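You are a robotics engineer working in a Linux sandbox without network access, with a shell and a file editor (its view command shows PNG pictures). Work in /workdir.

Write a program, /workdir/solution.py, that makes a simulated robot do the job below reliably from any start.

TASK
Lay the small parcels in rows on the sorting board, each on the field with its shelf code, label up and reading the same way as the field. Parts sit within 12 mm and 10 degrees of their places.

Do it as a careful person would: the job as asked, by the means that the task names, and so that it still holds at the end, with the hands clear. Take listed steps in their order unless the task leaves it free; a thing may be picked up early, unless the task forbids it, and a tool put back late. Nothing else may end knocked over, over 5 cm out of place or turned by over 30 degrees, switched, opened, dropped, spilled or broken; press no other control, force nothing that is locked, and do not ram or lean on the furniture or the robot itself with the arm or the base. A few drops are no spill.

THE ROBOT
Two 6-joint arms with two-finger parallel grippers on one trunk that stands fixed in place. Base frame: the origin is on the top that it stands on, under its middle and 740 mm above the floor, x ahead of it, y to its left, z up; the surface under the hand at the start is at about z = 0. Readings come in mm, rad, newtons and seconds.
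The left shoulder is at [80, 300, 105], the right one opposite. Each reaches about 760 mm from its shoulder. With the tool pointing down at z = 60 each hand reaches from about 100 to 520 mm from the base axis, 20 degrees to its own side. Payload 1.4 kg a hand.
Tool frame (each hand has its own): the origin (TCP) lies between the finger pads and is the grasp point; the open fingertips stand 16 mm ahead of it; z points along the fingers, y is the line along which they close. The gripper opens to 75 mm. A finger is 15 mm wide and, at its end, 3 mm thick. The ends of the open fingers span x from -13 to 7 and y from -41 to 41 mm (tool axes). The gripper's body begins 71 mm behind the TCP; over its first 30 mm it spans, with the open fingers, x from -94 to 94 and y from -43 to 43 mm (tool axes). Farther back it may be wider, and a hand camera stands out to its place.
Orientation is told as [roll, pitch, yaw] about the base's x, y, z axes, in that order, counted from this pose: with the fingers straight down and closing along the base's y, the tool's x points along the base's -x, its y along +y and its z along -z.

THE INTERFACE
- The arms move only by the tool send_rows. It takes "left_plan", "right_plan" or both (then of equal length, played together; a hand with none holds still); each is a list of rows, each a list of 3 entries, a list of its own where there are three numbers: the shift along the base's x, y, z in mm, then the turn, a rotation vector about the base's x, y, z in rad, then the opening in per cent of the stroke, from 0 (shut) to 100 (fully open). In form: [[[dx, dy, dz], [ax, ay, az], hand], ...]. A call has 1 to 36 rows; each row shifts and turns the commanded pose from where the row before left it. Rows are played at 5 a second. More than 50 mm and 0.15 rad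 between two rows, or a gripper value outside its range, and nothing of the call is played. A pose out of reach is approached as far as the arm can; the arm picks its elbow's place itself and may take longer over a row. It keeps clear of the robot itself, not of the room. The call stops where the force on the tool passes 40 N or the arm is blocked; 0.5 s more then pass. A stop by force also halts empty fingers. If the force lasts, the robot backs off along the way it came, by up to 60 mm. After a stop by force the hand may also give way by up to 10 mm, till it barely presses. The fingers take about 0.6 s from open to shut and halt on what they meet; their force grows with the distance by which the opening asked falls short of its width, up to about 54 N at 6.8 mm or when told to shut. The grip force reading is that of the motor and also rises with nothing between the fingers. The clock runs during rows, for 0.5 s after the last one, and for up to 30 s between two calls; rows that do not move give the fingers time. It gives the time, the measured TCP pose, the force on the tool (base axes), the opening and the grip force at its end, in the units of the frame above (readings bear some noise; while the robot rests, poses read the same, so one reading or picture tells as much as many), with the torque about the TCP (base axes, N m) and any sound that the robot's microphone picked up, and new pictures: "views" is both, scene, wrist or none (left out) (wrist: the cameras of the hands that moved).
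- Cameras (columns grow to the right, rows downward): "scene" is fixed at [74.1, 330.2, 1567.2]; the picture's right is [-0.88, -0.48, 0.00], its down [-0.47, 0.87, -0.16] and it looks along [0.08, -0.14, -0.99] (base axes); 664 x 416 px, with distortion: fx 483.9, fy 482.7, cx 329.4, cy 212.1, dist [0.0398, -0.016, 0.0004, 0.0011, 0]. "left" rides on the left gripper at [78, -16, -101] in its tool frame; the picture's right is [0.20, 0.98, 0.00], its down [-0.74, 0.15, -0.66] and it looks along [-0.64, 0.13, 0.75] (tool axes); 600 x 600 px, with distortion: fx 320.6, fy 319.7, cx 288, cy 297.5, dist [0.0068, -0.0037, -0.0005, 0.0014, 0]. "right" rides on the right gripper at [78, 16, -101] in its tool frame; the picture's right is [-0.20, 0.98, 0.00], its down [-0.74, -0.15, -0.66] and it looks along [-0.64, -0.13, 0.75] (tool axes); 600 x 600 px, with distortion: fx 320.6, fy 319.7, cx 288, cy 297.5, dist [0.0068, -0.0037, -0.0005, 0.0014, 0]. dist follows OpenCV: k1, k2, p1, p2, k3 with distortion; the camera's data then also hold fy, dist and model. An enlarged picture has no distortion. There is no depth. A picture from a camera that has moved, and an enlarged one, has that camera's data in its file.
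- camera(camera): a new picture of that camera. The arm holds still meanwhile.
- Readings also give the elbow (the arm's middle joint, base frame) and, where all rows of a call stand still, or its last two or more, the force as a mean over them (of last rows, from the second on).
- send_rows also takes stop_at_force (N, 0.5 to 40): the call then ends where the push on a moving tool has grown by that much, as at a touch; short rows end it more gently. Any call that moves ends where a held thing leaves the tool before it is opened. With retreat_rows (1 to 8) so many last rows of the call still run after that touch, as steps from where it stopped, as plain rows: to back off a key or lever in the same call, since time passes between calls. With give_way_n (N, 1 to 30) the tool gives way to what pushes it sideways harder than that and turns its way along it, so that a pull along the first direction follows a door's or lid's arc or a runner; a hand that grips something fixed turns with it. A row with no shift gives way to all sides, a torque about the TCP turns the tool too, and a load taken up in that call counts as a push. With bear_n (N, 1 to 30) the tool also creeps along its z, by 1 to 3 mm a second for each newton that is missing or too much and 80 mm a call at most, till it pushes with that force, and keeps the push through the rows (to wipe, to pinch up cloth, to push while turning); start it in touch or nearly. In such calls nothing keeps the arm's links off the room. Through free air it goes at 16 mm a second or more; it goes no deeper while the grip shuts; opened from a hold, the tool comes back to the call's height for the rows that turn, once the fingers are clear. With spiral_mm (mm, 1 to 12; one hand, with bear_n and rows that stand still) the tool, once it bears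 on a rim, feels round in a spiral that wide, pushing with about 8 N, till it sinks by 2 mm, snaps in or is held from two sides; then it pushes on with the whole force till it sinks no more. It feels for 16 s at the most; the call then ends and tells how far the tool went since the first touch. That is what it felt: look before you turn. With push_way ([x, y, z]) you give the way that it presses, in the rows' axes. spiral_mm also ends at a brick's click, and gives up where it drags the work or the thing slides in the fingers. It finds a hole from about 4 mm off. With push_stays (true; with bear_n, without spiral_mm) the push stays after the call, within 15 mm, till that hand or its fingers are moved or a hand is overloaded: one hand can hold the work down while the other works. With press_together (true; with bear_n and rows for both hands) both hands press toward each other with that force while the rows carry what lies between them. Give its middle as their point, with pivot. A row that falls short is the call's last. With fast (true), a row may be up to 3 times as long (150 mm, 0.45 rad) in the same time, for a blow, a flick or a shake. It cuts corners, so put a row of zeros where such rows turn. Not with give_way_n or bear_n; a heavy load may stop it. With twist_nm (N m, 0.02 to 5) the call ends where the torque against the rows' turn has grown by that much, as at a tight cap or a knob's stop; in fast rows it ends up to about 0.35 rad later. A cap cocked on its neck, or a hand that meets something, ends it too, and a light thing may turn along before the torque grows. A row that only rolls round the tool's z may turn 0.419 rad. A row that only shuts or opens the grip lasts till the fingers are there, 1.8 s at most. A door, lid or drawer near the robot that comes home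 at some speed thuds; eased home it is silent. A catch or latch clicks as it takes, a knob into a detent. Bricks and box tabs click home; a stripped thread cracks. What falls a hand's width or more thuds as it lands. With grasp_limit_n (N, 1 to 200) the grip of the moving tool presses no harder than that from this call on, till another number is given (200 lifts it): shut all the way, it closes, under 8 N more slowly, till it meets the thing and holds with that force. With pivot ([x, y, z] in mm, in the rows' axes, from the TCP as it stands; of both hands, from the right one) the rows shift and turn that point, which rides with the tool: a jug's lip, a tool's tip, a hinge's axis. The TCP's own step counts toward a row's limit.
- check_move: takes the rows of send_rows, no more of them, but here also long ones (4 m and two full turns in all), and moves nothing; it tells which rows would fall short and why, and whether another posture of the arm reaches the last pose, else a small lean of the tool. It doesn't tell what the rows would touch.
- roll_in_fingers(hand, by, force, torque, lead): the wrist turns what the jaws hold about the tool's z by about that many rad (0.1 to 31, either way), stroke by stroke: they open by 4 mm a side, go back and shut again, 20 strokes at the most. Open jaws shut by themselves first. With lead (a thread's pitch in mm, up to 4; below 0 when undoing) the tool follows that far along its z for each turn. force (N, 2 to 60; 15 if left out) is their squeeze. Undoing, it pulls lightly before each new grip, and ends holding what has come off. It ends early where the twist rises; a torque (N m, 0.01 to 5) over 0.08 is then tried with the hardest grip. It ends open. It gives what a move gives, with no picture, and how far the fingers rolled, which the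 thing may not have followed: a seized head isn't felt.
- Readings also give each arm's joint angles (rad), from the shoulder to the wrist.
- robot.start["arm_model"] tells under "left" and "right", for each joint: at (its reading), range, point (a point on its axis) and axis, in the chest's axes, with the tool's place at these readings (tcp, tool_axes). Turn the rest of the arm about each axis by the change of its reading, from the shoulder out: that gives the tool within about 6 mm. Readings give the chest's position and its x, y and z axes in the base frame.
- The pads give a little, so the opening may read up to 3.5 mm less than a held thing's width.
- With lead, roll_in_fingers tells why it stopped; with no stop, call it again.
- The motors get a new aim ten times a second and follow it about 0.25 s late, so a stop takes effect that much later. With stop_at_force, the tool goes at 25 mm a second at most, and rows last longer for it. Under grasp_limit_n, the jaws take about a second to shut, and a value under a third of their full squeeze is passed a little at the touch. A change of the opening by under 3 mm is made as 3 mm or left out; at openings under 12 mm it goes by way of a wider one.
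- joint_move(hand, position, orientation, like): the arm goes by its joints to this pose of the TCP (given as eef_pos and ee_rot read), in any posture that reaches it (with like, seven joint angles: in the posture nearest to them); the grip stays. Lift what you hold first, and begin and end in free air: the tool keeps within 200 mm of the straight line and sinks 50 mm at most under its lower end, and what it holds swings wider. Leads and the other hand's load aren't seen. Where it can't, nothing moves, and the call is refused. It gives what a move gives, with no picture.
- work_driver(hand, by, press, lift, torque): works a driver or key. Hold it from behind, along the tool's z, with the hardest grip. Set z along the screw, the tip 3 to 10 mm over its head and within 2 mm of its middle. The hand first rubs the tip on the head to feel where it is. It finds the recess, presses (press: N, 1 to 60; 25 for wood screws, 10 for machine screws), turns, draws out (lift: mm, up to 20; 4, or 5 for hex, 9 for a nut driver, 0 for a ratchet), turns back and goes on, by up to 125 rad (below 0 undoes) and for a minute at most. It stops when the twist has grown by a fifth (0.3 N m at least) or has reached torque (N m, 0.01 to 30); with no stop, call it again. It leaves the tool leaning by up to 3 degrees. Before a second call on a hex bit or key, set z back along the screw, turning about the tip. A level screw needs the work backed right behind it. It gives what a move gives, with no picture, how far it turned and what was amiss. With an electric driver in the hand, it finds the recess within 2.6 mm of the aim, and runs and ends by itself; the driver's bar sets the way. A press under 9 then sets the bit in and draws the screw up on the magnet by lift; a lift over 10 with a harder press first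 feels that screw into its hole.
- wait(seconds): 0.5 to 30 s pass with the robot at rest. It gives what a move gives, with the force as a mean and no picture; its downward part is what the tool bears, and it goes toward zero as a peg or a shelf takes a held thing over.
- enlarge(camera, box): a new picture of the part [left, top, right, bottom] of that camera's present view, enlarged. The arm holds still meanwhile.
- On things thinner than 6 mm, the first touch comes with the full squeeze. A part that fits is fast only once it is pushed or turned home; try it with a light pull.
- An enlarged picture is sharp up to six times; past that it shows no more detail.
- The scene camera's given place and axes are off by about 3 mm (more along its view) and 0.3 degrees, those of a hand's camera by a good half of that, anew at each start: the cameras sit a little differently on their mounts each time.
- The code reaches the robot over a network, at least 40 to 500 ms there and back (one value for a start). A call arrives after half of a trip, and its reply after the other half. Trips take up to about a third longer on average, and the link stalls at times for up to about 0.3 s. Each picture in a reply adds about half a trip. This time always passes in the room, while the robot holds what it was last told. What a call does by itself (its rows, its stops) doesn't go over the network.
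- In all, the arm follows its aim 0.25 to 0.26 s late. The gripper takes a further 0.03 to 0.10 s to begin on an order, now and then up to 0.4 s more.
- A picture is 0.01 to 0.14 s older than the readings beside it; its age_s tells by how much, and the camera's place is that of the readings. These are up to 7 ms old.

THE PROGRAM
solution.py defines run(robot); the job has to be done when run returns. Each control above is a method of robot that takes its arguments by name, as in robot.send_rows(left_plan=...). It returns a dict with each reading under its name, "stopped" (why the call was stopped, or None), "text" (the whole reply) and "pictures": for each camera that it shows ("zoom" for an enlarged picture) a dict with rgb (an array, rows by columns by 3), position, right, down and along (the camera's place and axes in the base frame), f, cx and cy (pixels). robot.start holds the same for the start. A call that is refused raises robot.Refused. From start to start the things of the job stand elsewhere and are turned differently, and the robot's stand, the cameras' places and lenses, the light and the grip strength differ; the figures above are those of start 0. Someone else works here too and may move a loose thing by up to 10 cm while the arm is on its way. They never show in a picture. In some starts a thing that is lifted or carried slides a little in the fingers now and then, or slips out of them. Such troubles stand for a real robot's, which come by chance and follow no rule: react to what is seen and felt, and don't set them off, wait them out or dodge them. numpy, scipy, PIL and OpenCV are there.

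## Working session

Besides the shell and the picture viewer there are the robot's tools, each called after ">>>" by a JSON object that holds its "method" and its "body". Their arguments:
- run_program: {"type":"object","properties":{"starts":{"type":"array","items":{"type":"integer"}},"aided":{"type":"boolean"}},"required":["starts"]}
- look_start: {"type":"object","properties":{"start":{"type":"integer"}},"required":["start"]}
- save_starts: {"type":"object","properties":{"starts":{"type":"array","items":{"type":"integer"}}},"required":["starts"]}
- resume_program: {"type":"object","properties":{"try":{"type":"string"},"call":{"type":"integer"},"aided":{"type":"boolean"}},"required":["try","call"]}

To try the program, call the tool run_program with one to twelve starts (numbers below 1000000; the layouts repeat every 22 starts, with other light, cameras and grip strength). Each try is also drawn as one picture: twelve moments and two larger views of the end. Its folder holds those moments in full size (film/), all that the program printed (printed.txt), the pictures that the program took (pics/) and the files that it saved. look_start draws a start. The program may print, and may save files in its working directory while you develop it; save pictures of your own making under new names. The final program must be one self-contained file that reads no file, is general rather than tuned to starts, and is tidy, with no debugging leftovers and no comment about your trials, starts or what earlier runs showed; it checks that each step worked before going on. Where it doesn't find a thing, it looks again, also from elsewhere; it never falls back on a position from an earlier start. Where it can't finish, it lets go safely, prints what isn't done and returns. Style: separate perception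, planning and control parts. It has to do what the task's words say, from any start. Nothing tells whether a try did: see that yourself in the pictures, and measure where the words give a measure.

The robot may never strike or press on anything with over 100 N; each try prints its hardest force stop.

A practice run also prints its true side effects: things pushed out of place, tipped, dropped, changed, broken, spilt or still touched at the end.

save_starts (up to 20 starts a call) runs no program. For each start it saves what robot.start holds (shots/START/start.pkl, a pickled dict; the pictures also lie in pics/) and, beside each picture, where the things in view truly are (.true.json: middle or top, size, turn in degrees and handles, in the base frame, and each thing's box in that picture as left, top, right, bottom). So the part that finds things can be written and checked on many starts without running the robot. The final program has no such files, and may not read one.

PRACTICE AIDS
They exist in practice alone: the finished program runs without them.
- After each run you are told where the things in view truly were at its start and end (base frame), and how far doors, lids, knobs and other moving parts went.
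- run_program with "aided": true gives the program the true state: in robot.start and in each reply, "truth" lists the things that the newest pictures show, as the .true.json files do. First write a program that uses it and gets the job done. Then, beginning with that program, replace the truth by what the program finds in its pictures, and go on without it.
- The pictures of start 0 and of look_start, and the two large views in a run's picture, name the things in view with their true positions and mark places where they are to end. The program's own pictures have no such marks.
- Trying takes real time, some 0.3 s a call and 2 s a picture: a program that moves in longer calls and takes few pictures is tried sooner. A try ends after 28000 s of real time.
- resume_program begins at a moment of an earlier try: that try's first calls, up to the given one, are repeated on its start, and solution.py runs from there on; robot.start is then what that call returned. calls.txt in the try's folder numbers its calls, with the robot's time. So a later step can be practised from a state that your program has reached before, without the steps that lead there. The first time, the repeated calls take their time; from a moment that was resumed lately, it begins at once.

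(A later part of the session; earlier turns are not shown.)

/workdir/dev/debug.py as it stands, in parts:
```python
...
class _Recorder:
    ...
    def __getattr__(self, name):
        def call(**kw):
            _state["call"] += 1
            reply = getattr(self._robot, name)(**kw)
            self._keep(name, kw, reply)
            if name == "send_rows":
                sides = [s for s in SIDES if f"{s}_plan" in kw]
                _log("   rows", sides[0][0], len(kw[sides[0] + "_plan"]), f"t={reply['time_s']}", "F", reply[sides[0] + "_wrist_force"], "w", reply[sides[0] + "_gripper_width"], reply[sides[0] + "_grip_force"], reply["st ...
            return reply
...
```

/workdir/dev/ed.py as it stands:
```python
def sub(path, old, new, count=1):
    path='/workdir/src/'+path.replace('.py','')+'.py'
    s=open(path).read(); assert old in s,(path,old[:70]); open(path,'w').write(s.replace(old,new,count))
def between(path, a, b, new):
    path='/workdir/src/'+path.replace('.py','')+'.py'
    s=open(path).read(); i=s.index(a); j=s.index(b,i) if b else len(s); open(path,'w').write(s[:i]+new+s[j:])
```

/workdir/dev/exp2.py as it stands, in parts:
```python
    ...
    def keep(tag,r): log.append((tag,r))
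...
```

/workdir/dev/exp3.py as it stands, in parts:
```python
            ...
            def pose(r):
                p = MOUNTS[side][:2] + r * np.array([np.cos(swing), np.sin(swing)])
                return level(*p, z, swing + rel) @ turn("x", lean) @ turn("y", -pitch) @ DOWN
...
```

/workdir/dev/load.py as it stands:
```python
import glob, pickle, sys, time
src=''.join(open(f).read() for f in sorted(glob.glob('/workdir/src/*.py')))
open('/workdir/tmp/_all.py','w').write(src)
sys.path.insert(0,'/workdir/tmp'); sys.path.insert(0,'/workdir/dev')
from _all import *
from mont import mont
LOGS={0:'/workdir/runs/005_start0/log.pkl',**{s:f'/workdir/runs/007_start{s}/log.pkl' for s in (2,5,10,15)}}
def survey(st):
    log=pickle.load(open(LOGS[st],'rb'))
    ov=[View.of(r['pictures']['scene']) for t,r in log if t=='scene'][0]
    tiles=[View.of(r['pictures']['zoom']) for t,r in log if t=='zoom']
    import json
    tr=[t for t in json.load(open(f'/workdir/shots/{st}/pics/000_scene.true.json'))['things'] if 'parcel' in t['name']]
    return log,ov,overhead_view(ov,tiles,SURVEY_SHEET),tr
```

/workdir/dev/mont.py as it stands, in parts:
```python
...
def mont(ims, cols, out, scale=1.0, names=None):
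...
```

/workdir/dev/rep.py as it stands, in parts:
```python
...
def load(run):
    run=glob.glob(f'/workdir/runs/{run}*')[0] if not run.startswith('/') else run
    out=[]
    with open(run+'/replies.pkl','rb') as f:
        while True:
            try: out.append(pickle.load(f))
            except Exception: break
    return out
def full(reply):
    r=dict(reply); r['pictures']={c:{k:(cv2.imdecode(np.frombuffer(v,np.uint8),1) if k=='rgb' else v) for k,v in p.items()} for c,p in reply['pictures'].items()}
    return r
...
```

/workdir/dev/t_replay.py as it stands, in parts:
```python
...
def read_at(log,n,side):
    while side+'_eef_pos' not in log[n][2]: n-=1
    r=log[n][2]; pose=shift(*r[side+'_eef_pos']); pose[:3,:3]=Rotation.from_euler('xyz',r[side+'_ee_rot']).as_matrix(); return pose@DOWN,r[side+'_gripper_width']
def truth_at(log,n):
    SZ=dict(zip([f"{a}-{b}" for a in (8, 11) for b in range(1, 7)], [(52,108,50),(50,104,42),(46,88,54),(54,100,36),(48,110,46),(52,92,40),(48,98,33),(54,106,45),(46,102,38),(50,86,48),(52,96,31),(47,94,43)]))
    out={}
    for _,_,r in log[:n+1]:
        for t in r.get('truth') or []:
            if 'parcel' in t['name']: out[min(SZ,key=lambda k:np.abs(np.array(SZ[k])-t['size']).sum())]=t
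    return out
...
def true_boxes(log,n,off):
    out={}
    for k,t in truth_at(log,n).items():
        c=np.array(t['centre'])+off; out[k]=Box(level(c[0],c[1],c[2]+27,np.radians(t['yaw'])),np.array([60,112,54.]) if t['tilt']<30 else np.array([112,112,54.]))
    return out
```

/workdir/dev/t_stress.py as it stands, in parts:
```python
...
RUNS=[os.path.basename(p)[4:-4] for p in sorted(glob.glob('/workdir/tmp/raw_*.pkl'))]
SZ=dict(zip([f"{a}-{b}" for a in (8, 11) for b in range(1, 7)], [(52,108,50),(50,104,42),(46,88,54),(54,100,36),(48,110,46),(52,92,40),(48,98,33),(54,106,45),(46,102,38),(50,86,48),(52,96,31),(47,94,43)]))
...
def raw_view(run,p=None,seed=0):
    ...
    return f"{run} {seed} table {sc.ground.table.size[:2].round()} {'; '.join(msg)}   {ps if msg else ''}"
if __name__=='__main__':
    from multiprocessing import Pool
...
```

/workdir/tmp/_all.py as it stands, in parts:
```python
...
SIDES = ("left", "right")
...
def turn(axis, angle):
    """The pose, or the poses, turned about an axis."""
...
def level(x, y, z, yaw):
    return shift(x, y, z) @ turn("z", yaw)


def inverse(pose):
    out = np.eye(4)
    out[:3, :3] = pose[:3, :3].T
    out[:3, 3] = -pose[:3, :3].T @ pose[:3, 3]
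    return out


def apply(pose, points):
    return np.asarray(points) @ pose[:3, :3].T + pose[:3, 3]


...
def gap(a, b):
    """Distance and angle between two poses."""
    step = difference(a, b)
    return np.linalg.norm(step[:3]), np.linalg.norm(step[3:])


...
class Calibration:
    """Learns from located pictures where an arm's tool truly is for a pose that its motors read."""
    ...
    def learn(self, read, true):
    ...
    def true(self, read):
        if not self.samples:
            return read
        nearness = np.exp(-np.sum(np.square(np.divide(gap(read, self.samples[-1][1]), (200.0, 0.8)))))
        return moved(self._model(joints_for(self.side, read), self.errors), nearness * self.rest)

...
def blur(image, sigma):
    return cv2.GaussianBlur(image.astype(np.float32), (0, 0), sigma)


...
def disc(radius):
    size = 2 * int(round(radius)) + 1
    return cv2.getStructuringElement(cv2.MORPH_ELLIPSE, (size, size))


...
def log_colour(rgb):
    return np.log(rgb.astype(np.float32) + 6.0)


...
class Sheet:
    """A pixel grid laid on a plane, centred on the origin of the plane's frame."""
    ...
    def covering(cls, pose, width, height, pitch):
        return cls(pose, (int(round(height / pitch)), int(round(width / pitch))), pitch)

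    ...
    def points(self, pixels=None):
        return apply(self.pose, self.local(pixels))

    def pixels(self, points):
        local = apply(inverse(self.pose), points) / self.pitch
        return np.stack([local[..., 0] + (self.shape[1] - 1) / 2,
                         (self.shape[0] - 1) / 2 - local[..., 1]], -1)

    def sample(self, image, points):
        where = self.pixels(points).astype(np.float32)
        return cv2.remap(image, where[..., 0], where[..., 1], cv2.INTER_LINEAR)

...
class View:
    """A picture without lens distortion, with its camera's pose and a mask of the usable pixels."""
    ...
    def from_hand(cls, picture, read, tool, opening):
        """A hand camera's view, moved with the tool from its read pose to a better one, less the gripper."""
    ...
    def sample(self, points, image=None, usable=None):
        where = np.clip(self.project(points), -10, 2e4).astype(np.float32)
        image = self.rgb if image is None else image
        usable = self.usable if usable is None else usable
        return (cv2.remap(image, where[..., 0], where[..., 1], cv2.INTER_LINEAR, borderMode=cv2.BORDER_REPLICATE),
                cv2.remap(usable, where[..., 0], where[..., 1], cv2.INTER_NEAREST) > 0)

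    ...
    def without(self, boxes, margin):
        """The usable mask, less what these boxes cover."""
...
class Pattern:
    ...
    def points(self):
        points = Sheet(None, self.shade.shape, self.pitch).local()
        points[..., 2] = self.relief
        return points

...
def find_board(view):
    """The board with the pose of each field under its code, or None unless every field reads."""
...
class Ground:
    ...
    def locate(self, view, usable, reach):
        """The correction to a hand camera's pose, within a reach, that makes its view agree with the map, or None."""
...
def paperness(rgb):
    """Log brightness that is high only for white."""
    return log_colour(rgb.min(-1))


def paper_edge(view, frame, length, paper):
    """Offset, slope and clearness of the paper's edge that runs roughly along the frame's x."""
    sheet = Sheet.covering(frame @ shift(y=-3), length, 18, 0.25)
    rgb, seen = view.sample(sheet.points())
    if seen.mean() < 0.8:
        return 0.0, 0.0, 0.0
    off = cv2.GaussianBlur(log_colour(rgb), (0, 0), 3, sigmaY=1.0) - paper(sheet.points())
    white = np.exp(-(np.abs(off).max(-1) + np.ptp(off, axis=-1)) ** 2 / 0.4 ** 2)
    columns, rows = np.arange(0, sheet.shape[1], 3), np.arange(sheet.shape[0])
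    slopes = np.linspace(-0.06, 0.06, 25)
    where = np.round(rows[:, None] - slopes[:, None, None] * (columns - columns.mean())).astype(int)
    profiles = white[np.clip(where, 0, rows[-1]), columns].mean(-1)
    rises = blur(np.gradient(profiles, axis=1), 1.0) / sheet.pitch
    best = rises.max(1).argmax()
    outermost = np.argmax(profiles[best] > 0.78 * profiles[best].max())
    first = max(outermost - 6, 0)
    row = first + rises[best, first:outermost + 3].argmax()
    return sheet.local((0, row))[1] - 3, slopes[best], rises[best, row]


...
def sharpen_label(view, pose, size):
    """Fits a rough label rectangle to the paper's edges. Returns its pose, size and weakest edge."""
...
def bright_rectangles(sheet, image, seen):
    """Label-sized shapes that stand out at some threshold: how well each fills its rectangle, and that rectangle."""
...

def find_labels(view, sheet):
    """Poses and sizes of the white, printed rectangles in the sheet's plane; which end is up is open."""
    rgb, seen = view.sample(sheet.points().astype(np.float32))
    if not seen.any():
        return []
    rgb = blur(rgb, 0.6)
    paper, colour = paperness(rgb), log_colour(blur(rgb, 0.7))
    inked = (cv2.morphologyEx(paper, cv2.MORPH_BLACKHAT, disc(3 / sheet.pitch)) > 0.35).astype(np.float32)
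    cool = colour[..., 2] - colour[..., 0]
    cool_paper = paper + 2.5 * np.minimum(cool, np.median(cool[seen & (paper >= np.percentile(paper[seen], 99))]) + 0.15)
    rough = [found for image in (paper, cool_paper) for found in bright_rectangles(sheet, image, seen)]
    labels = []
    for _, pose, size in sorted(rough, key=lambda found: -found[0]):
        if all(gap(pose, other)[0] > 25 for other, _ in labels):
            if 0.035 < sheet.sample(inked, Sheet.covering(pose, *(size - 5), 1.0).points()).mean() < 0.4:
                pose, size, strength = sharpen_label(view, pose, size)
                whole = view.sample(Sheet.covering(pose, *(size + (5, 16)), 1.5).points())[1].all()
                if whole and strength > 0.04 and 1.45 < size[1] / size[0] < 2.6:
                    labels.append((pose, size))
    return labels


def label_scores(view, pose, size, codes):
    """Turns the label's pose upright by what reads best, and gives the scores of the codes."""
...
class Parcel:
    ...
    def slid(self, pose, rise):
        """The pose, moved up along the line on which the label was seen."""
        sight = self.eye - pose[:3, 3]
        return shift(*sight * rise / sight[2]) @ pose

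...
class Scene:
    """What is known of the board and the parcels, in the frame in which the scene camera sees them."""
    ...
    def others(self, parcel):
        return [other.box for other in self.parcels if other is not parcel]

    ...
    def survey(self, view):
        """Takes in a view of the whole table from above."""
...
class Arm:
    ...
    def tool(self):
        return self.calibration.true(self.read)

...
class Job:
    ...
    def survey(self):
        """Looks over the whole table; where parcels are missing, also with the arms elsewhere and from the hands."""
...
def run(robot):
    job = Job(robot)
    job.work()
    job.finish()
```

View /workdir/tmp/a.png

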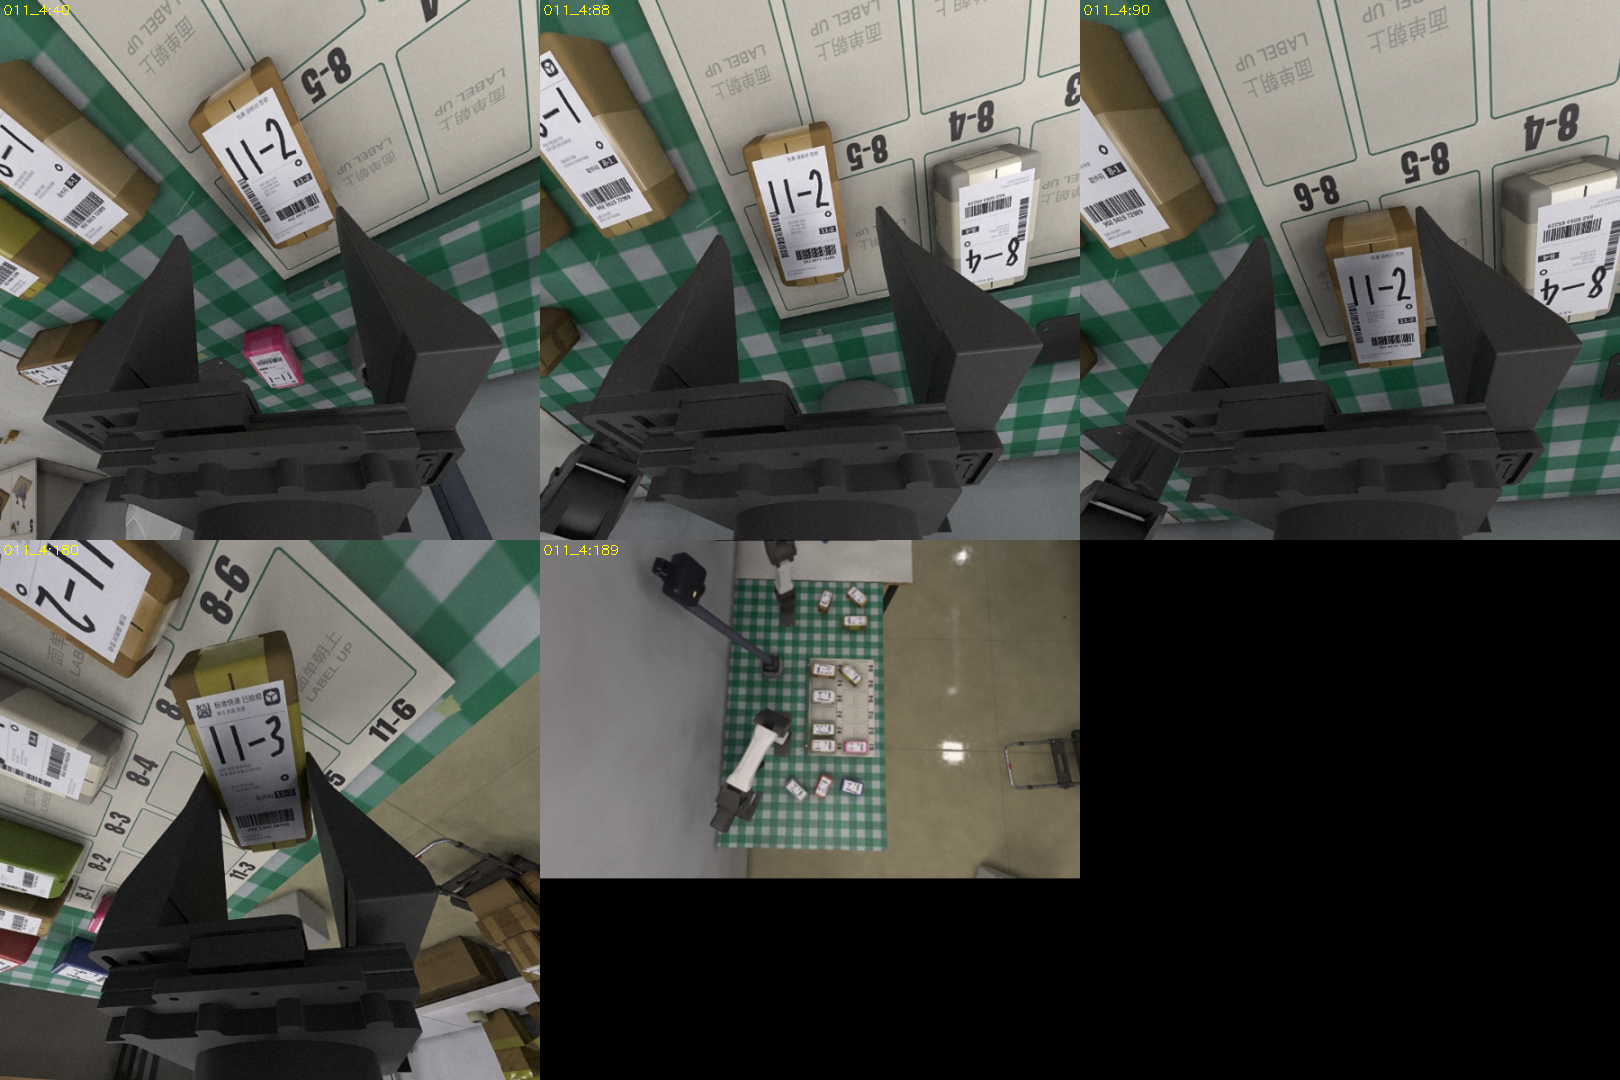

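```bash
cd /workdir; cat > dev/t_x.py <<'EOF'
import sys; sys.path.insert(0,'/workdir/dev')
from t_replay import *
import _all as A
log=lo('/workdir/runs/011_start4')
from t_stress import raw_view
view0,truth=raw_view('011_4'); sc=Scene(find_board(view0)); sc.survey(view0)
n=40; read,w=read_at(log,n,'right')
cal=Calibration('right')
for m in range(13,41):
    if log[m][0]=='camera' and log[m][1]['camera']=='right':
        read,w=read_at(log,m,'right'); tool=cal.true(read)
        v=View.from_hand(full(log[m][2])['pictures']['right'],read,tool,w)
        c=sc.ground.locate(v,v.without(sc.others(None)+sc.fixtures,5),50)
        if c is not None: cal.learn(read,c@tool); v.pose=c@v.pose
sheet=Sheet.covering(level(274.3,0.9,50,np.radians(89.7)),200,220,0.75)
rgb,seen=v.sample(sheet.points().astype(np.float32))
paper=paperness(blur(rgb,0.6))
for f,p,s in bright_rectangles(sheet,paper,seen): print(round(f,3),p[:2,3].round(1),s.round(1), '->', [np.round(x,2) for x in sharpen_label(v,p,s)[1:]])
print(find_labels(v,sheet))
pickle.dump((v.rgb,v.pose,v.matrix,v.usable),open('tmp/v440.pkl','wb'))
mont([(rgb*(0.5+0.5*seen[...,None])).astype(np.uint8)[...,::-1].copy()],1,'/workdir/tmp/a.png',3.0)
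EOF
python3 dev/t_x.py
```

```text
0.929 [274.8 -13.7] [46.4 93.2] -> [array([43.37, 87.24]), np.float64(0.91)]
0.944 [274.5 -13.3] [45.6 92.3] -> [array([43.33, 87.34]), np.float64(0.91)]
0.946 [274.1 -13.3] [45.5 91.6] -> [array([43.22, 87.34]), np.float64(0.89)]
0.952 [273.7 -13.3] [45.3 90.8] -> [array([43.5 , 87.29]), np.float64(0.91)]
0.956 [273.5 -13.1] [45.2 90. ] -> [array([43.66, 87.47]), np.float64(0.88)]
0.94 [273.3 -13.1] [45.  89.5] -> [array([43.49, 87.5 ]), np.float64(0.92)]
0.938 [273.2 -13.2] [44.9 89.1] -> [array([43.39, 87.38]), np.float64(0.91)]
0.936 [273.1 -13.2] [44.8 89. ] -> [array([43.33, 87.47]), np.float64(0.88)]
0.929 [273.1 -13.1] [44.7 88.8] -> [array([43.19, 87.31]), np.float64(0.88)]
0.914 [273.1 -13.2] [44.6 88.6] -> [array([43.32, 87.4 ]), np.float64(0.92)]
0.909 [273.1 -13.2] [44.5 88.5] -> [array([43.46, 87.48]), np.float64(0.91)]
0.908 [273.  -13.2] [44.4 88.3] -> [array([43.35, 87.34]), np.float64(0.89)]
0.904 [273.  -13.2] [44.3 88.1] -> [array([43.31, 87.39]), np.float64(0.88)]
0.88 [273.  -13.2] [44.2 88. ] -> [array([43.41, 87.51]), np.float64(0.91)]
0.876 [273.1 -13.1] [44.1 87.8] -> [array([43.62, 87.34]), np.float64(0.89)]
0.872 [273.1 -13.1] [43.9 87.7] -> [array([43.45, 87.22]), np.float64(0.92)]
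0.856 [273.1 -13.1] [43.9 87.6] -> [array([43.39, 87.61]), np.float64(0.92)]
0.837 [273.1 -13.1] [43.8 87.5] -> [array([43.27, 87.49]), np.float64(0.9)]
0.815 [273.1 -13.1] [43.7 87.3] -> [array([43.66, 87.32]), np.float64(0.89)]
[(array([[ 8.14332072e-02, -9.96678801e-01,  0.00000000e+00,
         2.84542441e+02],
       [ 9.96678801e-01,  8.14332072e-02,  0.00000000e+00,
        -1.41599294e+01],
       [ 0.00000000e+00,  0.00000000e+00,  1.00000000e+00,
         5.00000000e+01],
       [ 0.00000000e+00,  0.00000000e+00,  0.00000000e+00,
         1.00000000e+00]]), array([43.44519329, 63.79697609]))]
```

View /workdir/tmp/a.png

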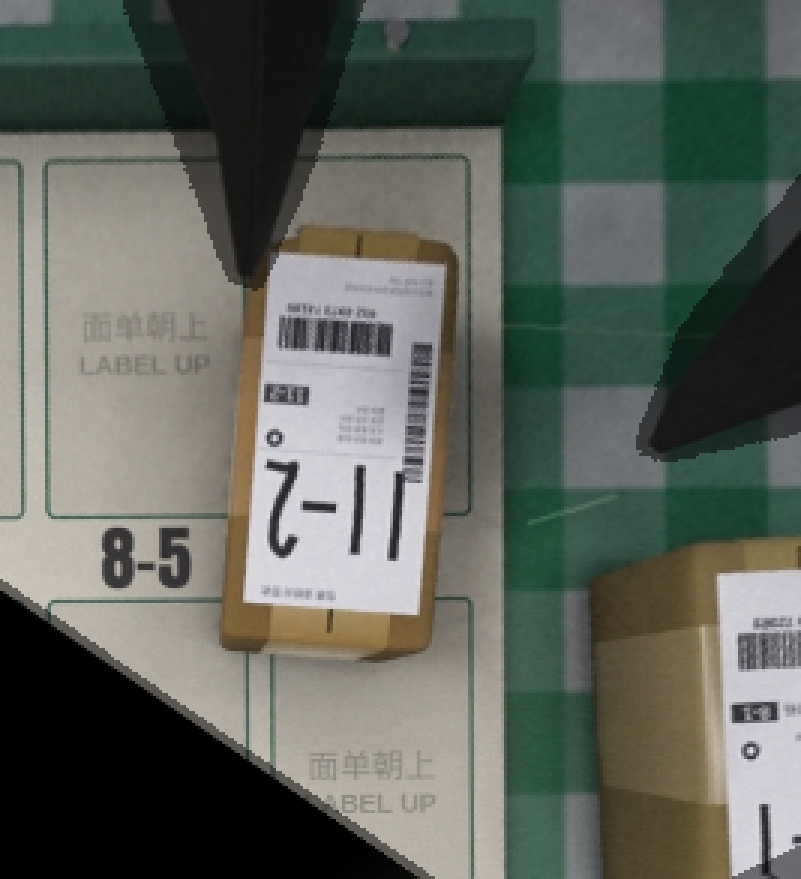

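```bash
cd /workdir; mkdir -p tmp/ds; cat > dev/mk_ds.py <<'EOF'
"""Caches located hand views of runs with the truth, in the scene frame."""
import sys,os; sys.path.insert(0,'/workdir/dev')
from t_replay import *
from t_stress import raw_view,RUNS
def one(run):
    if os.path.exists(f'/workdir/tmp/ds/{run}.pkl'): return run
    log=lo('/workdir/runs/'+run.replace('_','_start'))
    v0,tr=raw_view(run); sc=Scene(find_board(v0)); sc.survey(v0)
    ds=[np.array(tr[p.code]['centre'][:2])-p.slid(p.box.pose,2*tr[p.code]['centre'][2]-p.box.pose[2,3])[:2,3] for p in sc.parcels if p.code and tr[p.code]['tilt']<20]; off=-np.r_[np.median(ds,0),0]
    cal={s:Calibration(s) for s in SIDES}; keep=[]
    for n,(name,kw,r) in enumerate(log):
        if name=='camera' and kw['camera'] in SIDES:
            side=kw['camera']; read,w=read_at(log,n,side); tool=cal[side].true(read)
            if tool[2,3]<90: continue
            view=View.from_hand(full(r)['pictures'][side],read,tool,w)
            tb=true_boxes(log,n,off); c=sc.ground.locate(view,view.without(list(tb.values())+sc.fixtures,3),28 if cal[side].samples else 50)
            if c is None: continue
            cal[side].learn(read,c@tool)
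            keep.append(dict(n=n,side=side,w=w,tool=c@tool,jpg=cv2.imencode('.png',view.rgb)[1].tobytes(),pose=c@view.pose,matrix=view.matrix,usable=np.packbits(view.usable>0),truth=truth_at(log,n),grip=[x for x in log[:n] if side+'_grip_force' in x[2]][-1][2][side+'_grip_force']))
    pickle.dump((off,keep),open(f'/workdir/tmp/ds/{run}.pkl','wb')); return run
def view_of(d): return View(cv2.imdecode(np.frombuffer(d['jpg'],np.uint8),1),d['pose'],d['matrix'],np.unpackbits(d['usable']).reshape(600,600))
if __name__=='__main__':
    from multiprocessing import Pool
    with Pool(2) as pool:
        for s in pool.imap(one,RUNS): print(s,end=' ',flush=True)
EOF
time python3 dev/mk_ds.py
```

```text
008_0 009_1 009_10 009_11 009_12 009_15 009_2 009_22 009_5 011_13 011_14 011_16 011_17 011_18 011_19 011_3 011_4 011_6 011_7 011_8 011_9 
real	7m3.264s
user	13m31.888s
sys	0m9.473s
```

```bash
cd /workdir; cat > dev/t_find.py <<'EOF'
"""Label detection on cached hand views: errors of centre and length, misses, false ones."""
import sys,os; sys.path.insert(0,'/workdir/dev')
from mk_ds import *
from t_stress import SZ
def one(run):
    off,keep=pickle.load(open(f'/workdir/tmp/ds/{run}.pkl','rb')); out=[]
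    for d in keep[::STEP]:
        if d['w']<58: continue
        view=view_of(d); tr={k:t for k,t in d['truth'].items()}
        k=min(tr,key=lambda k:np.linalg.norm(np.array(tr[k]['centre'][:2])+off[:2]-d['tool'][:2,3])); t=tr[k]
        c=np.array(t['centre'])+off
        if np.linalg.norm(c[:2]-d['tool'][:2,3])>100: continue
        top=level(c[0],c[1],c[2]+SZ[k][2]/2,np.radians(t['yaw'])-0)
        sheet=Sheet.covering(top@turn('z',0.05),200,220,0.75); t0=time.time()
        found=find_labels(view,sheet); dt=time.time()-t0
        mine=[(p,s) for p,s in found if gap(p,top)[0]<30]
        vis=view.sample(Sheet.covering(top,SZ[k][0]*.8,SZ[k][1]*.8,2).points())[1].mean()
        out.append(dict(run=run,n=d['n'],k=k,up=t['tilt']<10,vis=vis,dt=dt,err=None if not mine else apply(inverse(top),mine[0][0][:3,3])[:2],size=None if not mine else mine[0][1],top=top))
    return out
STEP=1
if __name__=='__main__':
    from multiprocessing import Pool
    with Pool(2) as pool: R=sum(pool.map(one,RUNS),[])
    pickle.dump(R,open('/workdir/tmp/find.pkl','wb'))
    print('views',len(R),'time',np.mean([r['dt'] for r in R]))
    print('false',[(r['run'],r['n'],r['k']) for r in R if not r['up'] and r['size'] is not None])
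    for k in SZ:
        rs=[r for r in R if r['k']==k and r['up']]; f=[r for r in rs if r['size'] is not None]
        s=np.array([r['size'] for r in f]); e=np.array([r['err'] for r in f]); m=np.median(s,0)
        print(k,len(f),'of',len(rs),'fully visible',sum(r['vis']==1 for r in rs),'size',m.round(1),'err med',np.median(e,0).round(1),'odd',[(r['run'],r['n'],(r['size']-m).round().tolist()) for r in f if np.abs(r['size']-m).max()>5])
EOF
time python3 dev/t_find.py
```

```text
views 664 time 0.32661660931196557
false [('011_19', 85, '11-5'), ('011_19', 97, '11-5')]
8-1 57 of 58 fully visible 57 size [41.8 89.7] err med [ 0.2 -0.3] odd [('011_14', 264, [-0.0, -9.0]), ('011_16', 157, [0.0, -8.0])]
8-2 37 of 38 fully visible 37 size [39.5 85.3] err med [0.4 0.1] odd []
8-3 27 of 28 fully visible 27 size [35.7 69.8] err med [-0.2 -0.4] odd []
8-4 52 of 58 fully visible 53 size [44.4 82.2] err med [0.1 0. ] odd []
8-5 36 of 38 fully visible 37 size [37.6 91.8] err med [-0.1 -0.1] odd []
8-6 53 of 58 fully visible 53 size [41.8 73.9] err med [0.4 0.1] odd []
11-1 54 of 59 fully visible 55 size [37.5 79.4] err med [0.2 0.1] odd [('009_15', 314, [0.0, -8.0])]
11-2 48 of 62 fully visible 53 size [43.4 87.2] err med [0.3 0.6] odd [('011_4', 40, [-0.0, -23.0])]
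11-3 29 of 29 fully visible 29 size [35.6 83.5] err med [-0.3  0. ] odd []
11-4 51 of 53 fully visible 52 size [39.7 67.7] err med [ 0.2 -0.4] odd []
11-5 53 of 53 fully visible 53 size [41.6 77.6] err med [-0.1  0.1] odd []
11-6 31 of 34 fully visible 33 size [37.3 76.2] err med [-0.1 -0.2] odd [('011_6', 223, [-0.0, 20.0])]
real	1m56.612s
user	3m27.257s
sys	0m14.439s
```

```bash
cd /workdir; python3 - <<'EOF'
import sys; sys.path.insert(0,'dev')
from ed import *
between('30_labels','    labels = []\n    for _, pose, size in sorted(rough','def label_scores(','''    tried, sharp, labels = [], [], []
    for _, pose, size in sorted(rough, key=lambda found: -found[0]):
        if all(gap(pose, other)[0] + np.abs(size - extent).max() > 6 for other, extent in tried):
            tried.append((pose, size))
            if 0.035 < sheet.sample(inked, Sheet.covering(pose, *(size - 5), 1.0).points()).mean() < 0.4:
                sharp.append(sharpen_label(view, pose, size))
    for pose, size, strength in sorted(sharp, key=lambda found: -found[2]):
        if strength > 0.04 and 1.55 < size[1] / size[0] < 2.6 and all(gap(pose, other)[0] > 25 for other, _ in labels):
            labels.append((pose, size))
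    return [(pose, size) for pose, size in labels if view.sample(Sheet.covering(pose, *(size + (5, 16)), 1.5).points())[1].mean() > 0.97]


''')
EOF
time python3 dev/t_find.py
```

```text
views 664 time 0.12916086667991547
false [('011_19', 85, '11-5'), ('011_19', 97, '11-5')]
8-1 57 of 58 fully visible 57 size [41.9 89.7] err med [ 0.3 -0.2] odd [('011_16', 157, [0.0, -8.0])]
8-2 37 of 38 fully visible 37 size [39.5 85.4] err med [0.4 0.1] odd []
8-3 27 of 28 fully visible 27 size [35.7 69.8] err med [-0.2 -0.4] odd []
8-4 53 of 58 fully visible 53 size [44.4 82.2] err med [0.1 0.1] odd []
8-5 38 of 38 fully visible 37 size [37.6 91.8] err med [-0.2  0.1] odd [('009_10', 280, [0.0, -32.0]), ('009_11', 81, [-0.0, -25.0]), ('009_15', 284, [0.0, -25.0]), ('009_2', 283, [-0.0, -32.0]), ('011_14', 115, [-0.0, -25.0])]
8-6 53 of 58 fully visible 53 size [41.8 73.9] err med [0.4 0.1] odd []
11-1 56 of 59 fully visible 55 size [37.5 79.3] err med [0.3 0.2] odd [('009_22', 296, [-0.0, -21.0]), ('011_16', 60, [0.0, -21.0])]
11-2 50 of 62 fully visible 53 size [43.4 87.2] err med [0.2 0.5] odd []
11-3 29 of 29 fully visible 29 size [35.6 83.5] err med [-0.3  0.1] odd [('009_22', 326, [0.0, -21.0]), ('011_6', 145, [-0.0, -23.0])]
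11-4 52 of 53 fully visible 52 size [39.7 67.6] err med [ 0.2 -0.4] odd []
11-5 53 of 53 fully visible 53 size [41.6 77.6] err med [-0.1  0.1] odd []
11-6 31 of 34 fully visible 33 size [37.4 76.2] err med [-0.1 -0.2] odd []
real	0m50.265s
user	1m26.059s
sys	0m5.415s
```

```bash
cd /workdir; cat > dev/t_x.py <<'EOF'
import sys; sys.path.insert(0,'/workdir/dev')
from mk_ds import *
import _all as A
R=pickle.load(open('tmp/find.pkl','rb'))
old=A.sharpen_label
def one(run):
    off,keep=pickle.load(open(f'/workdir/tmp/ds/{run}.pkl','rb')); out=[]
    for r in R:
        if r['run']!=run or not r['up']: continue
        d=[d for d in keep if d['n']==r['n']][0]; view=view_of(d); got=[]
        def sl(*a):
            x=old(*a); got.append(x); return x
        A.sharpen_label=sl
        find_labels(view,Sheet.covering(r['top']@turn('z',0.05),200,220,0.75))
        out.append((r,[(s,st) for p,s,st in got if gap(p,r['top'])[0]<30]))
    return out
from multiprocessing import Pool
with Pool(2) as pool: O=sum(pool.map(one,RUNS),[])
for k in sorted({r['k'] for r in R}):
    m=np.median([r['size'] for r in R if r['k']==k and r['size'] is not None and r['up']],0)
    good=[max([st for s,st in c if np.abs(s-m).max()<3] or [0]) for r,c in O if r['k']==k and r['vis']==1]
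    print(k,'good strengths',np.percentile(good,(0,5,25,50)).round(2))
    for r,c in O:
        if r['k']==k:
            g=max([st for s,st in c if np.abs(s-m).max()<3] or [0])
            bad=[((s-m).round().tolist(),round(float(st),2)) for s,st in c if np.abs(s-m).max()>=3 and st>0.04 and ((s-m).max()>3 or g<st*0.7)]
            if bad or (g==0 and r['vis']==1): print('   ',r['run'],r['n'],'good',round(g,2),bad)
EOF
python3 dev/t_x.py
```

```text
11-1 good strengths [0.45 0.56 0.7  0.77]
    009_15 316 good 0.56 [([0.0, 10.0], 0.11)]
    009_5 252 good 0.78 [([-0.0, 22.0], 0.06)]
    011_16 16 good 0.0 [([0.0, -7.0], 0.1), ([0.0, -21.0], 0.73)]
    011_16 38 good 0.0 [([0.0, -21.0], 0.72)]
    011_16 60 good 0.0 [([0.0, -21.0], 0.69)]
    011_4 16 good 0.66 [([12.0, 2.0], 0.05)]
11-2 good strengths [0.   0.   0.74 0.81]
    009_15 374 good 0 []
    011_14 30 good 0 []
    011_18 32 good 0 []
    011_18 293 good 0 []
    011_9 129 good 0 []
11-3 good strengths [0.28 0.61 0.77 0.84]
    011_7 355 good 0.88 [([-0.0, 12.0], 0.21)]
11-4 good strengths [0.   0.11 0.69 0.78]
    009_10 196 good 0 [([-0.0, -3.0], 0.15)]
    009_2 249 good 0 [([-0.0, -3.0], 0.16)]
    011_19 126 good 0 [([-0.0, -3.0], 0.15)]
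11-5 good strengths [0.42 0.52 0.62 0.74]
    009_2 318 good 0.76 [([0.0, 11.0], 0.07)]
    011_9 287 good 0.66 [([0.0, 21.0], 0.25)]
11-6 good strengths [0.   0.13 0.42 0.48]
    009_11 518 good 0.68 [([4.0, 26.0], 0.4)]
    009_15 173 good 0 []
    011_14 119 good 0 []
    011_6 223 good 0.36 [([-0.0, 20.0], 0.16)]
8-1 good strengths [0.   0.58 0.73 0.79]
    011_16 157 good 0 [([0.0, -8.0], 0.39)]
8-2 good strengths [0.34 0.53 0.76 0.84]
    011_13 115 good 0.77 [([-0.0, 11.0], 0.12)]
8-3 good strengths [0.2  0.52 0.78 0.85]
8-4 good strengths [0.18 0.29 0.36 0.41]
8-5 good strengths [0.   0.56 0.72 0.79]
    009_10 280 good 0 [([-0.0, -5.0], 0.2), ([-0.0, -5.0], 0.2), ([-0.0, -5.0], 0.19), ([0.0, -32.0], 0.22), ([-0.0, -5.0], 0.19), ([0.0, -32.0], 0.22)]
    009_11 81 good 0.0 [([-0.0, -25.0], 0.73)]
8-6 good strengths [0.29 0.37 0.55 0.83]
    009_10 286 good 0.3 [([-0.0, 16.0], 0.27)]
    009_11 307 good 0.97 [([0.0, 15.0], 0.12), ([0.0, 15.0], 0.16)]
    009_15 266 good 0.83 [([14.0, 53.0], 0.19)]
    011_9 172 good 0.96 [([-0.0, 52.0], 0.29)]
```

```bash
cd /workdir; cat > dev/t_show.py <<'EOF'
import sys; sys.path.insert(0,'/workdir/dev')
from mk_ds import *
R=pickle.load(open('tmp/find.pkl','rb')); ims=[]; names=[]
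for a in sys.argv[1:]:
    run,n=a.split(':'); n=int(n)
    d=[d for d in pickle.load(open(f'/workdir/tmp/ds/{run}.pkl','rb'))[1] if d['n']==n][0]; r=[r for r in R if r['run']==run and r['n']==n][0]
    view=view_of(d); sh=Sheet.covering(r['top'],100,150,0.4); rgb,seen=view.sample(sh.points()); im=(np.clip(rgb*1.2,0,255)*(0.5+0.5*seen[...,None])).astype(np.uint8)[...,::-1].copy()
    for p,s in find_labels(view,Sheet.covering(r['top']@turn('z',0.05),200,220,0.75)):
        cv2.polylines(im,[sh.pixels(apply(p,np.array([(-1,-1,0),(1,-1,0),(1,1,0),(-1,1,0)])*np.r_[s/2,0])).astype(np.int32)],True,(0,0,255),1)
    ims.append(im); names.append(a)
mont(ims,6,'/workdir/tmp/a.png',1.0,names)
EOF
python3 dev/t_show.py 011_16:60 011_16:157 009_10:280 009_11:81 009_10:286 009_11:518 011_14:30 011_18:32 009_15:173 011_14:119 009_10:196 011_6:223
```

```text
(no output)
```

View /workdir/tmp/a.png

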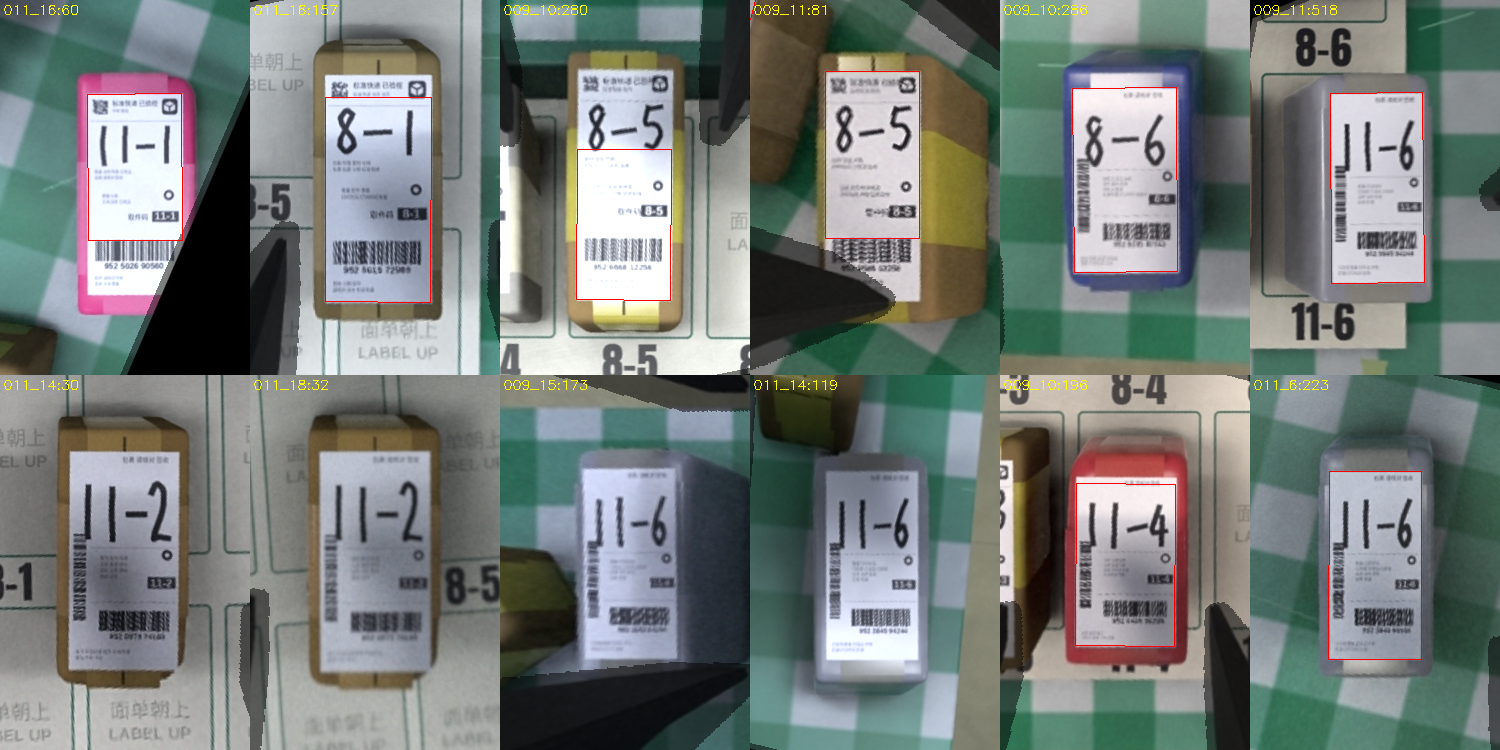

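```bash
cd /workdir; python3 - <<'EOF'
import sys; sys.path.insert(0,'dev')
from ed import *
sub('30_labels','''    if seen.mean() < 0.8:
        return 0.0, 0.0, 0.0
''','''    if seen.mean() < 0.8:
        return 0.0, 0.0, np.inf
''')
sub('30_labels','''    """Offset, slope and clearness of the paper's edge that runs roughly along the frame's x."""''','''    """Offset, slope and clearness of the paper's edge that runs roughly along the frame's x, unless it is hidden."""''')
between('30_labels','def find_labels(','def label_scores(','''def find_labels(view, sheet, hints=()):
    """Poses and sizes of the white, printed rectangles in the sheet's plane; which end is up is open."""
    rgb, seen = view.sample(sheet.points().astype(np.float32))
    if not seen.any():
        return []
    rgb = blur(rgb, 0.6)
    paper, colour = paperness(rgb), log_colour(blur(rgb, 0.7))
    inked = (cv2.morphologyEx(paper, cv2.MORPH_BLACKHAT, disc(3 / sheet.pitch)) > 0.35).astype(np.float32)
    cool = colour[..., 2] - colour[..., 0]
    cool_paper = paper + 2.5 * np.minimum(cool, np.median(cool[seen & (paper >= np.percentile(paper[seen], 99))]) + 0.15)
    rough = [found for image in (paper, cool_paper) for found in bright_rectangles(sheet, image, seen)]
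    tried, sharp, labels = [], [], []
    for pose, size in [found[1:] for found in sorted(rough, key=lambda found: -found[0])] + list(hints):
        if all(gap(pose, other)[0] + np.abs(size - extent).max() > 6 for other, extent in tried):
            tried.append((pose, size))
            if 0.035 < sheet.sample(inked, Sheet.covering(pose, *(size - 5), 1.0).points()).mean() < 0.4:
                sharp.append(sharpen_label(view, pose, size))
    # A bar code makes as clear an edge as the paper's end, so of the clear rectangles the longest goes first.
    for pose, size, strength in sorted(sharp, key=lambda found: -min(found[2], 0.5) - found[1][1] / 280):
        if strength > 0.04 and 1.55 < size[1] / size[0] < 2.6 and all(gap(pose, other)[0] > 25 for other, _ in labels):
            labels.append((pose, size))
    return [(pose, size) for pose, size in labels if view.sample(Sheet.covering(pose, *(size + (5, 16)), 1.5).points())[1].mean() > 0.97]


''')
EOF
time python3 dev/t_find.py; sed -i 's/found=find_labels(view,sheet); dt/rng=np.random.default_rng(d["n"]); found=find_labels(view,sheet,[(top@level(*rng.normal(0,2.5,2),0,rng.normal(0,.03)),0.8*(np.array(SZ[k][:2])+rng.normal(0,(3,5))))] if len(sys.argv)>1 else ()); dt/' dev/t_find.py; python3 dev/t_find.py hints
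```

```text
views 664 time 0.12184488162936935
false [('011_19', 85, '11-5'), ('011_19', 97, '11-5')]
8-1 57 of 58 fully visible 57 size [41.8 89.8] err med [ 0.2 -0.2] odd [('011_16', 157, [0.0, -8.0])]
8-2 37 of 38 fully visible 37 size [39.5 85.4] err med [0.4 0.1] odd []
8-3 27 of 28 fully visible 27 size [35.7 69.8] err med [-0.2 -0.4] odd []
8-4 53 of 58 fully visible 53 size [44.4 82.2] err med [0.1 0.1] odd []
8-5 37 of 38 fully visible 37 size [37.7 91.9] err med [-0.1 -0.1] odd []
8-6 53 of 58 fully visible 53 size [41.8 73.9] err med [0.4 0.1] odd [('009_10', 286, [-0.0, 16.0])]
11-1 55 of 59 fully visible 55 size [37.5 79.4] err med [0.2 0.2] odd []
11-2 50 of 62 fully visible 53 size [43.4 87.2] err med [0.2 0.5] odd []
11-3 29 of 29 fully visible 29 size [35.6 83.5] err med [-0.3  0. ] odd []
11-4 51 of 53 fully visible 52 size [39.7 67.7] err med [ 0.2 -0.4] odd []
11-5 53 of 53 fully visible 53 size [41.6 77.7] err med [-0.1  0.1] odd []
11-6 31 of 34 fully visible 33 size [37.4 76.2] err med [-0.1 -0.3] odd []
views 664 time 0.14607599557164203
false [('011_19', 85, '11-5'), ('011_19', 97, '11-5')]
8-1 57 of 58 fully visible 57 size [41.8 89.8] err med [ 0.2 -0.2] odd [('011_16', 157, [0.0, -8.0])]
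8-2 37 of 38 fully visible 37 size [39.6 85.5] err med [0.4 0.1] odd []
8-3 27 of 28 fully visible 27 size [35.8 69.8] err med [-0.2 -0.5] odd []
8-4 53 of 58 fully visible 53 size [44.4 82.2] err med [0.1 0.1] odd []
8-5 37 of 38 fully visible 37 size [37.6 91.9] err med [-0.1 -0.1] odd []
8-6 53 of 58 fully visible 53 size [41.8 74. ] err med [0.4 0.1] odd [('009_10', 286, [-0.0, 16.0])]
11-1 55 of 59 fully visible 55 size [37.5 79.5] err med [0.2 0.2] odd [('011_14', 247, [-0.0, 13.0])]
11-2 57 of 62 fully visible 53 size [43.5 87.2] err med [0.2 0.5] odd []
11-3 29 of 29 fully visible 29 size [35.6 83.5] err med [-0.3  0. ] odd []
11-4 51 of 53 fully visible 52 size [39.7 67.7] err med [ 0.2 -0.4] odd []
11-5 53 of 53 fully visible 53 size [41.6 77.7] err med [-0.1  0.1] odd []
11-6 32 of 34 fully visible 33 size [37.3 76.2] err med [-0.2 -0.3] odd []
real	0m46.867s
user	1m22.007s
sys	0m4.289s
```

```bash
cd /workdir; grep "MOVE\|INSPECT\|SETBACK\|SWEEP\|survey" runs/011_start13/trace.txt | sed 's/np.float64//g' | cut -c1-200; cat runs/011_start13/printed.txt
```

```text
[12] survey 12
[12] INSPECT None (264.2,103.0,50.2 y104.5 t0.0) sideways 
[16] MOVE None tip left tip from (264.4,100.7,51.2 y-75.9 t0.0) to (305.3,-30.3,52.1 y-45.0 t60.7) grasp (0.0,0.0,-13.0 y0.0 t0.0) cost 4.8 real 42
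[28] INSPECT None (311.2,-37.0,50.0 y-44.9 t0.0) top 
[30] INSPECT None (273.7,-436.1,49.9 y121.8 t0.0) sideways 
[35] MOVE None tip right tip from (274.7,-438.7,50.7 y121.8 t0.0) to (380.0,-149.0,47.0 y90.0 t60.2) grasp (0.0,0.0,-13.0 y0.0 t0.0) cost 5.5 real 104
[47] INSPECT None (379.3,-138.3,41.0 y90.1 t0.0) top 
[49] MOVE 8-4 place right place from (382.9,-150.3,41.0 y83.7 t0.0) to (235.3,-132.3,41.0 y89.8 t0.0) grasp (0.0,0.0,-11.0 y0.0 t0.0) cost 4.3 real 139
[63] MOVE 11-3 place right place from (393.4,-595.6,42.0 y93.3 t0.0) to (374.6,-203.6,47.0 y89.8 t0.0) grasp (0.0,0.0,-13.0 y0.0 t0.0) cost 4.5 real 167
[66] SETBACK the right arm didn't get through
[68] SETBACK parking was stopped (right hand out of reach, approached as far as the arm can)
[80] survey 12
[80] MOVE 11-2 place right place from (302.2,-30.2,50.0 y138.9 t0.0) to (374.4,-274.3,50.0 y89.8 t0.0) grasp (0.0,0.0,-13.0 y0.0 t0.0) cost 4.1 real 198
[94] MOVE 11-1 place right place from (142.9,130.1,42.0 y139.9 t0.0) to (374.2,-345.0,47.0 y89.8 t0.0) grasp (0.0,0.0,-13.0 y0.0 t0.0) cost 4.9 real 235
[99] SETBACK the fingers can't get down beside a parcel
[113] survey 12
[113] MOVE 8-2 place right place from (263.0,-626.4,42.0 y99.7 t0.0) to (234.9,-273.8,47.0 y89.8 t0.0) grasp (0.0,0.0,-13.0 y-90.0 t10.0) cost 4.6 real 271
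[127] MOVE 8-1 place left rest from (421.5,110.8,42.0 y84.0 t0.0) to (275.0,0.0,47.0 y90.0 t0.0) grasp (0.0,0.0,-13.0 y0.0 t0.0) cost 10.5 real 307
[143] MOVE 8-1 place right place from (275.9,-0.3,54.6 y89.9 t0.0) to (234.6,-344.5,54.6 y89.8 t0.0) grasp (0.0,0.0,-13.0 y-90.0 t10.0) cost 5.9 real 344
[158] MOVE 8-3 place left rest from (209.5,320.0,42.0 y169.6 t0.0) to (275.0,0.0,47.0 y90.0 t0.0) grasp (0.0,0.0,-13.0 y0.0 t0.0) cost 10.1 real 385
[175] MOVE 8-3 place right place from (274.8,0.8,59.3 y89.7 t0.0) to (235.1,-203.0,59.3 y89.8 t0.0) grasp (0.0,0.0,-13.0 y0.0 t0.0) cost 4.6 real 422
[191] MOVE 11-5 place left rest from (392.6,223.1,42.0 y-53.1 t0.0) to (275.0,-35.0,47.0 y180.0 t0.0) grasp (0.0,0.0,-13.0 y0.0 t0.0) cost 9.3 real 458
[207] MOVE 11-5 place right place from (309.6,-36.2,36.4 y-135.3 t0.0) to (375.1,-62.1,36.4 y89.8 t0.0) grasp (0.0,0.0,-6.4 y0.0 t0.0) cost 4.5 real 496
[224] MOVE 11-6 place right place from (383.6,-703.7,42.0 y136.0 t0.0) to (375.3,8.7,47.0 y89.8 t0.0) grasp (-0.1,0.0,-10.6 y90.0 t6.9) cost 8.0 real 541
[235] SETBACK the right arm didn't get through (right hand out of reach, approached as far as the arm can)
[236] SETBACK the right arm didn't get through (right hand out of reach, approached as far as the arm can)
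[252] survey 12
[252] INSPECT 11-6 (323.7,-29.6,45.3 y88.0 t0.0) top perched
[254] MOVE 11-6 place left place from (324.0,-31.8,47.9 y86.9 t0.0) to (375.3,8.7,45.3 y89.8 t0.0) grasp (-0.0,15.0,-13.0 y0.0 t0.0) cost 9.6 real 603
[270] MOVE 8-5 place left place from (330.0,360.6,42.0 y-69.5 t0.0) to (235.5,-61.5,47.0 y89.8 t0.0) grasp (0.0,0.0,-13.0 y0.0 t0.0) cost 5.0 real 644
[286] MOVE 11-5 place right place from (370.3,-82.5,34.7 y90.6 t0.0) to (375.1,-62.1,34.7 y89.8 t0.0) grasp (0.0,0.0,-4.7 y0.0 t0.0) cost 4.8 real 682
[304] MOVE 11-4 place right place from (91.4,-467.0,42.0 y114.3 t0.0) to (374.9,-132.8,47.0 y89.8 t0.0) grasp (0.0,0.0,-13.0 y0.0 t0.0) cost 4.8 real 724
[318] MOVE 8-6 place right place from (425.7,-516.2,42.0 y99.7 t0.0) to (235.8,9.2,47.0 y89.8 t0.0) grasp (0.0,0.0,-13.0 y0.0 t0.0) cost 4.5 real 754
[321] SETBACK the right arm didn't get through
[322] SETBACK the right arm didn't get through
[334] survey 12
[334] MOVE 11-3 place right place from (393.4,-595.6,42.4 y93.3 t0.0) to (374.6,-203.6,47.4 y89.8 t0.0) grasp (0.0,0.0,-13.0 y-90.0 t20.0) cost 5.4 real 777
[349] MOVE 11-1 place right place from (141.2,134.3,33.6 y139.9 t0.0) to (374.2,-345.0,38.6 y89.8 t0.0) grasp (0.0,0.0,-8.6 y-90.0 t20.0) cost 5.9 real 817
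[363] MOVE 8-6 place right place from (425.8,-516.3,38.1 y99.7 t0.0) to (235.8,9.2,43.1 y89.8 t0.0) grasp (0.0,0.0,-13.0 y-90.0 t20.0) cost 5.7 real 850
[391] survey 12
Looking again: the right arm didn't get through.
Looking again: parking was stopped (right hand out of reach, approached as far as the arm can).
Looking again: the fingers can't get down beside a parcel.
Looking again: the right arm didn't get through (right hand out of reach, approached as far as the arm can).
Looking again: the right arm didn't get through.
Looking again: the right arm didn't get through.
Every parcel lies on its field.
```

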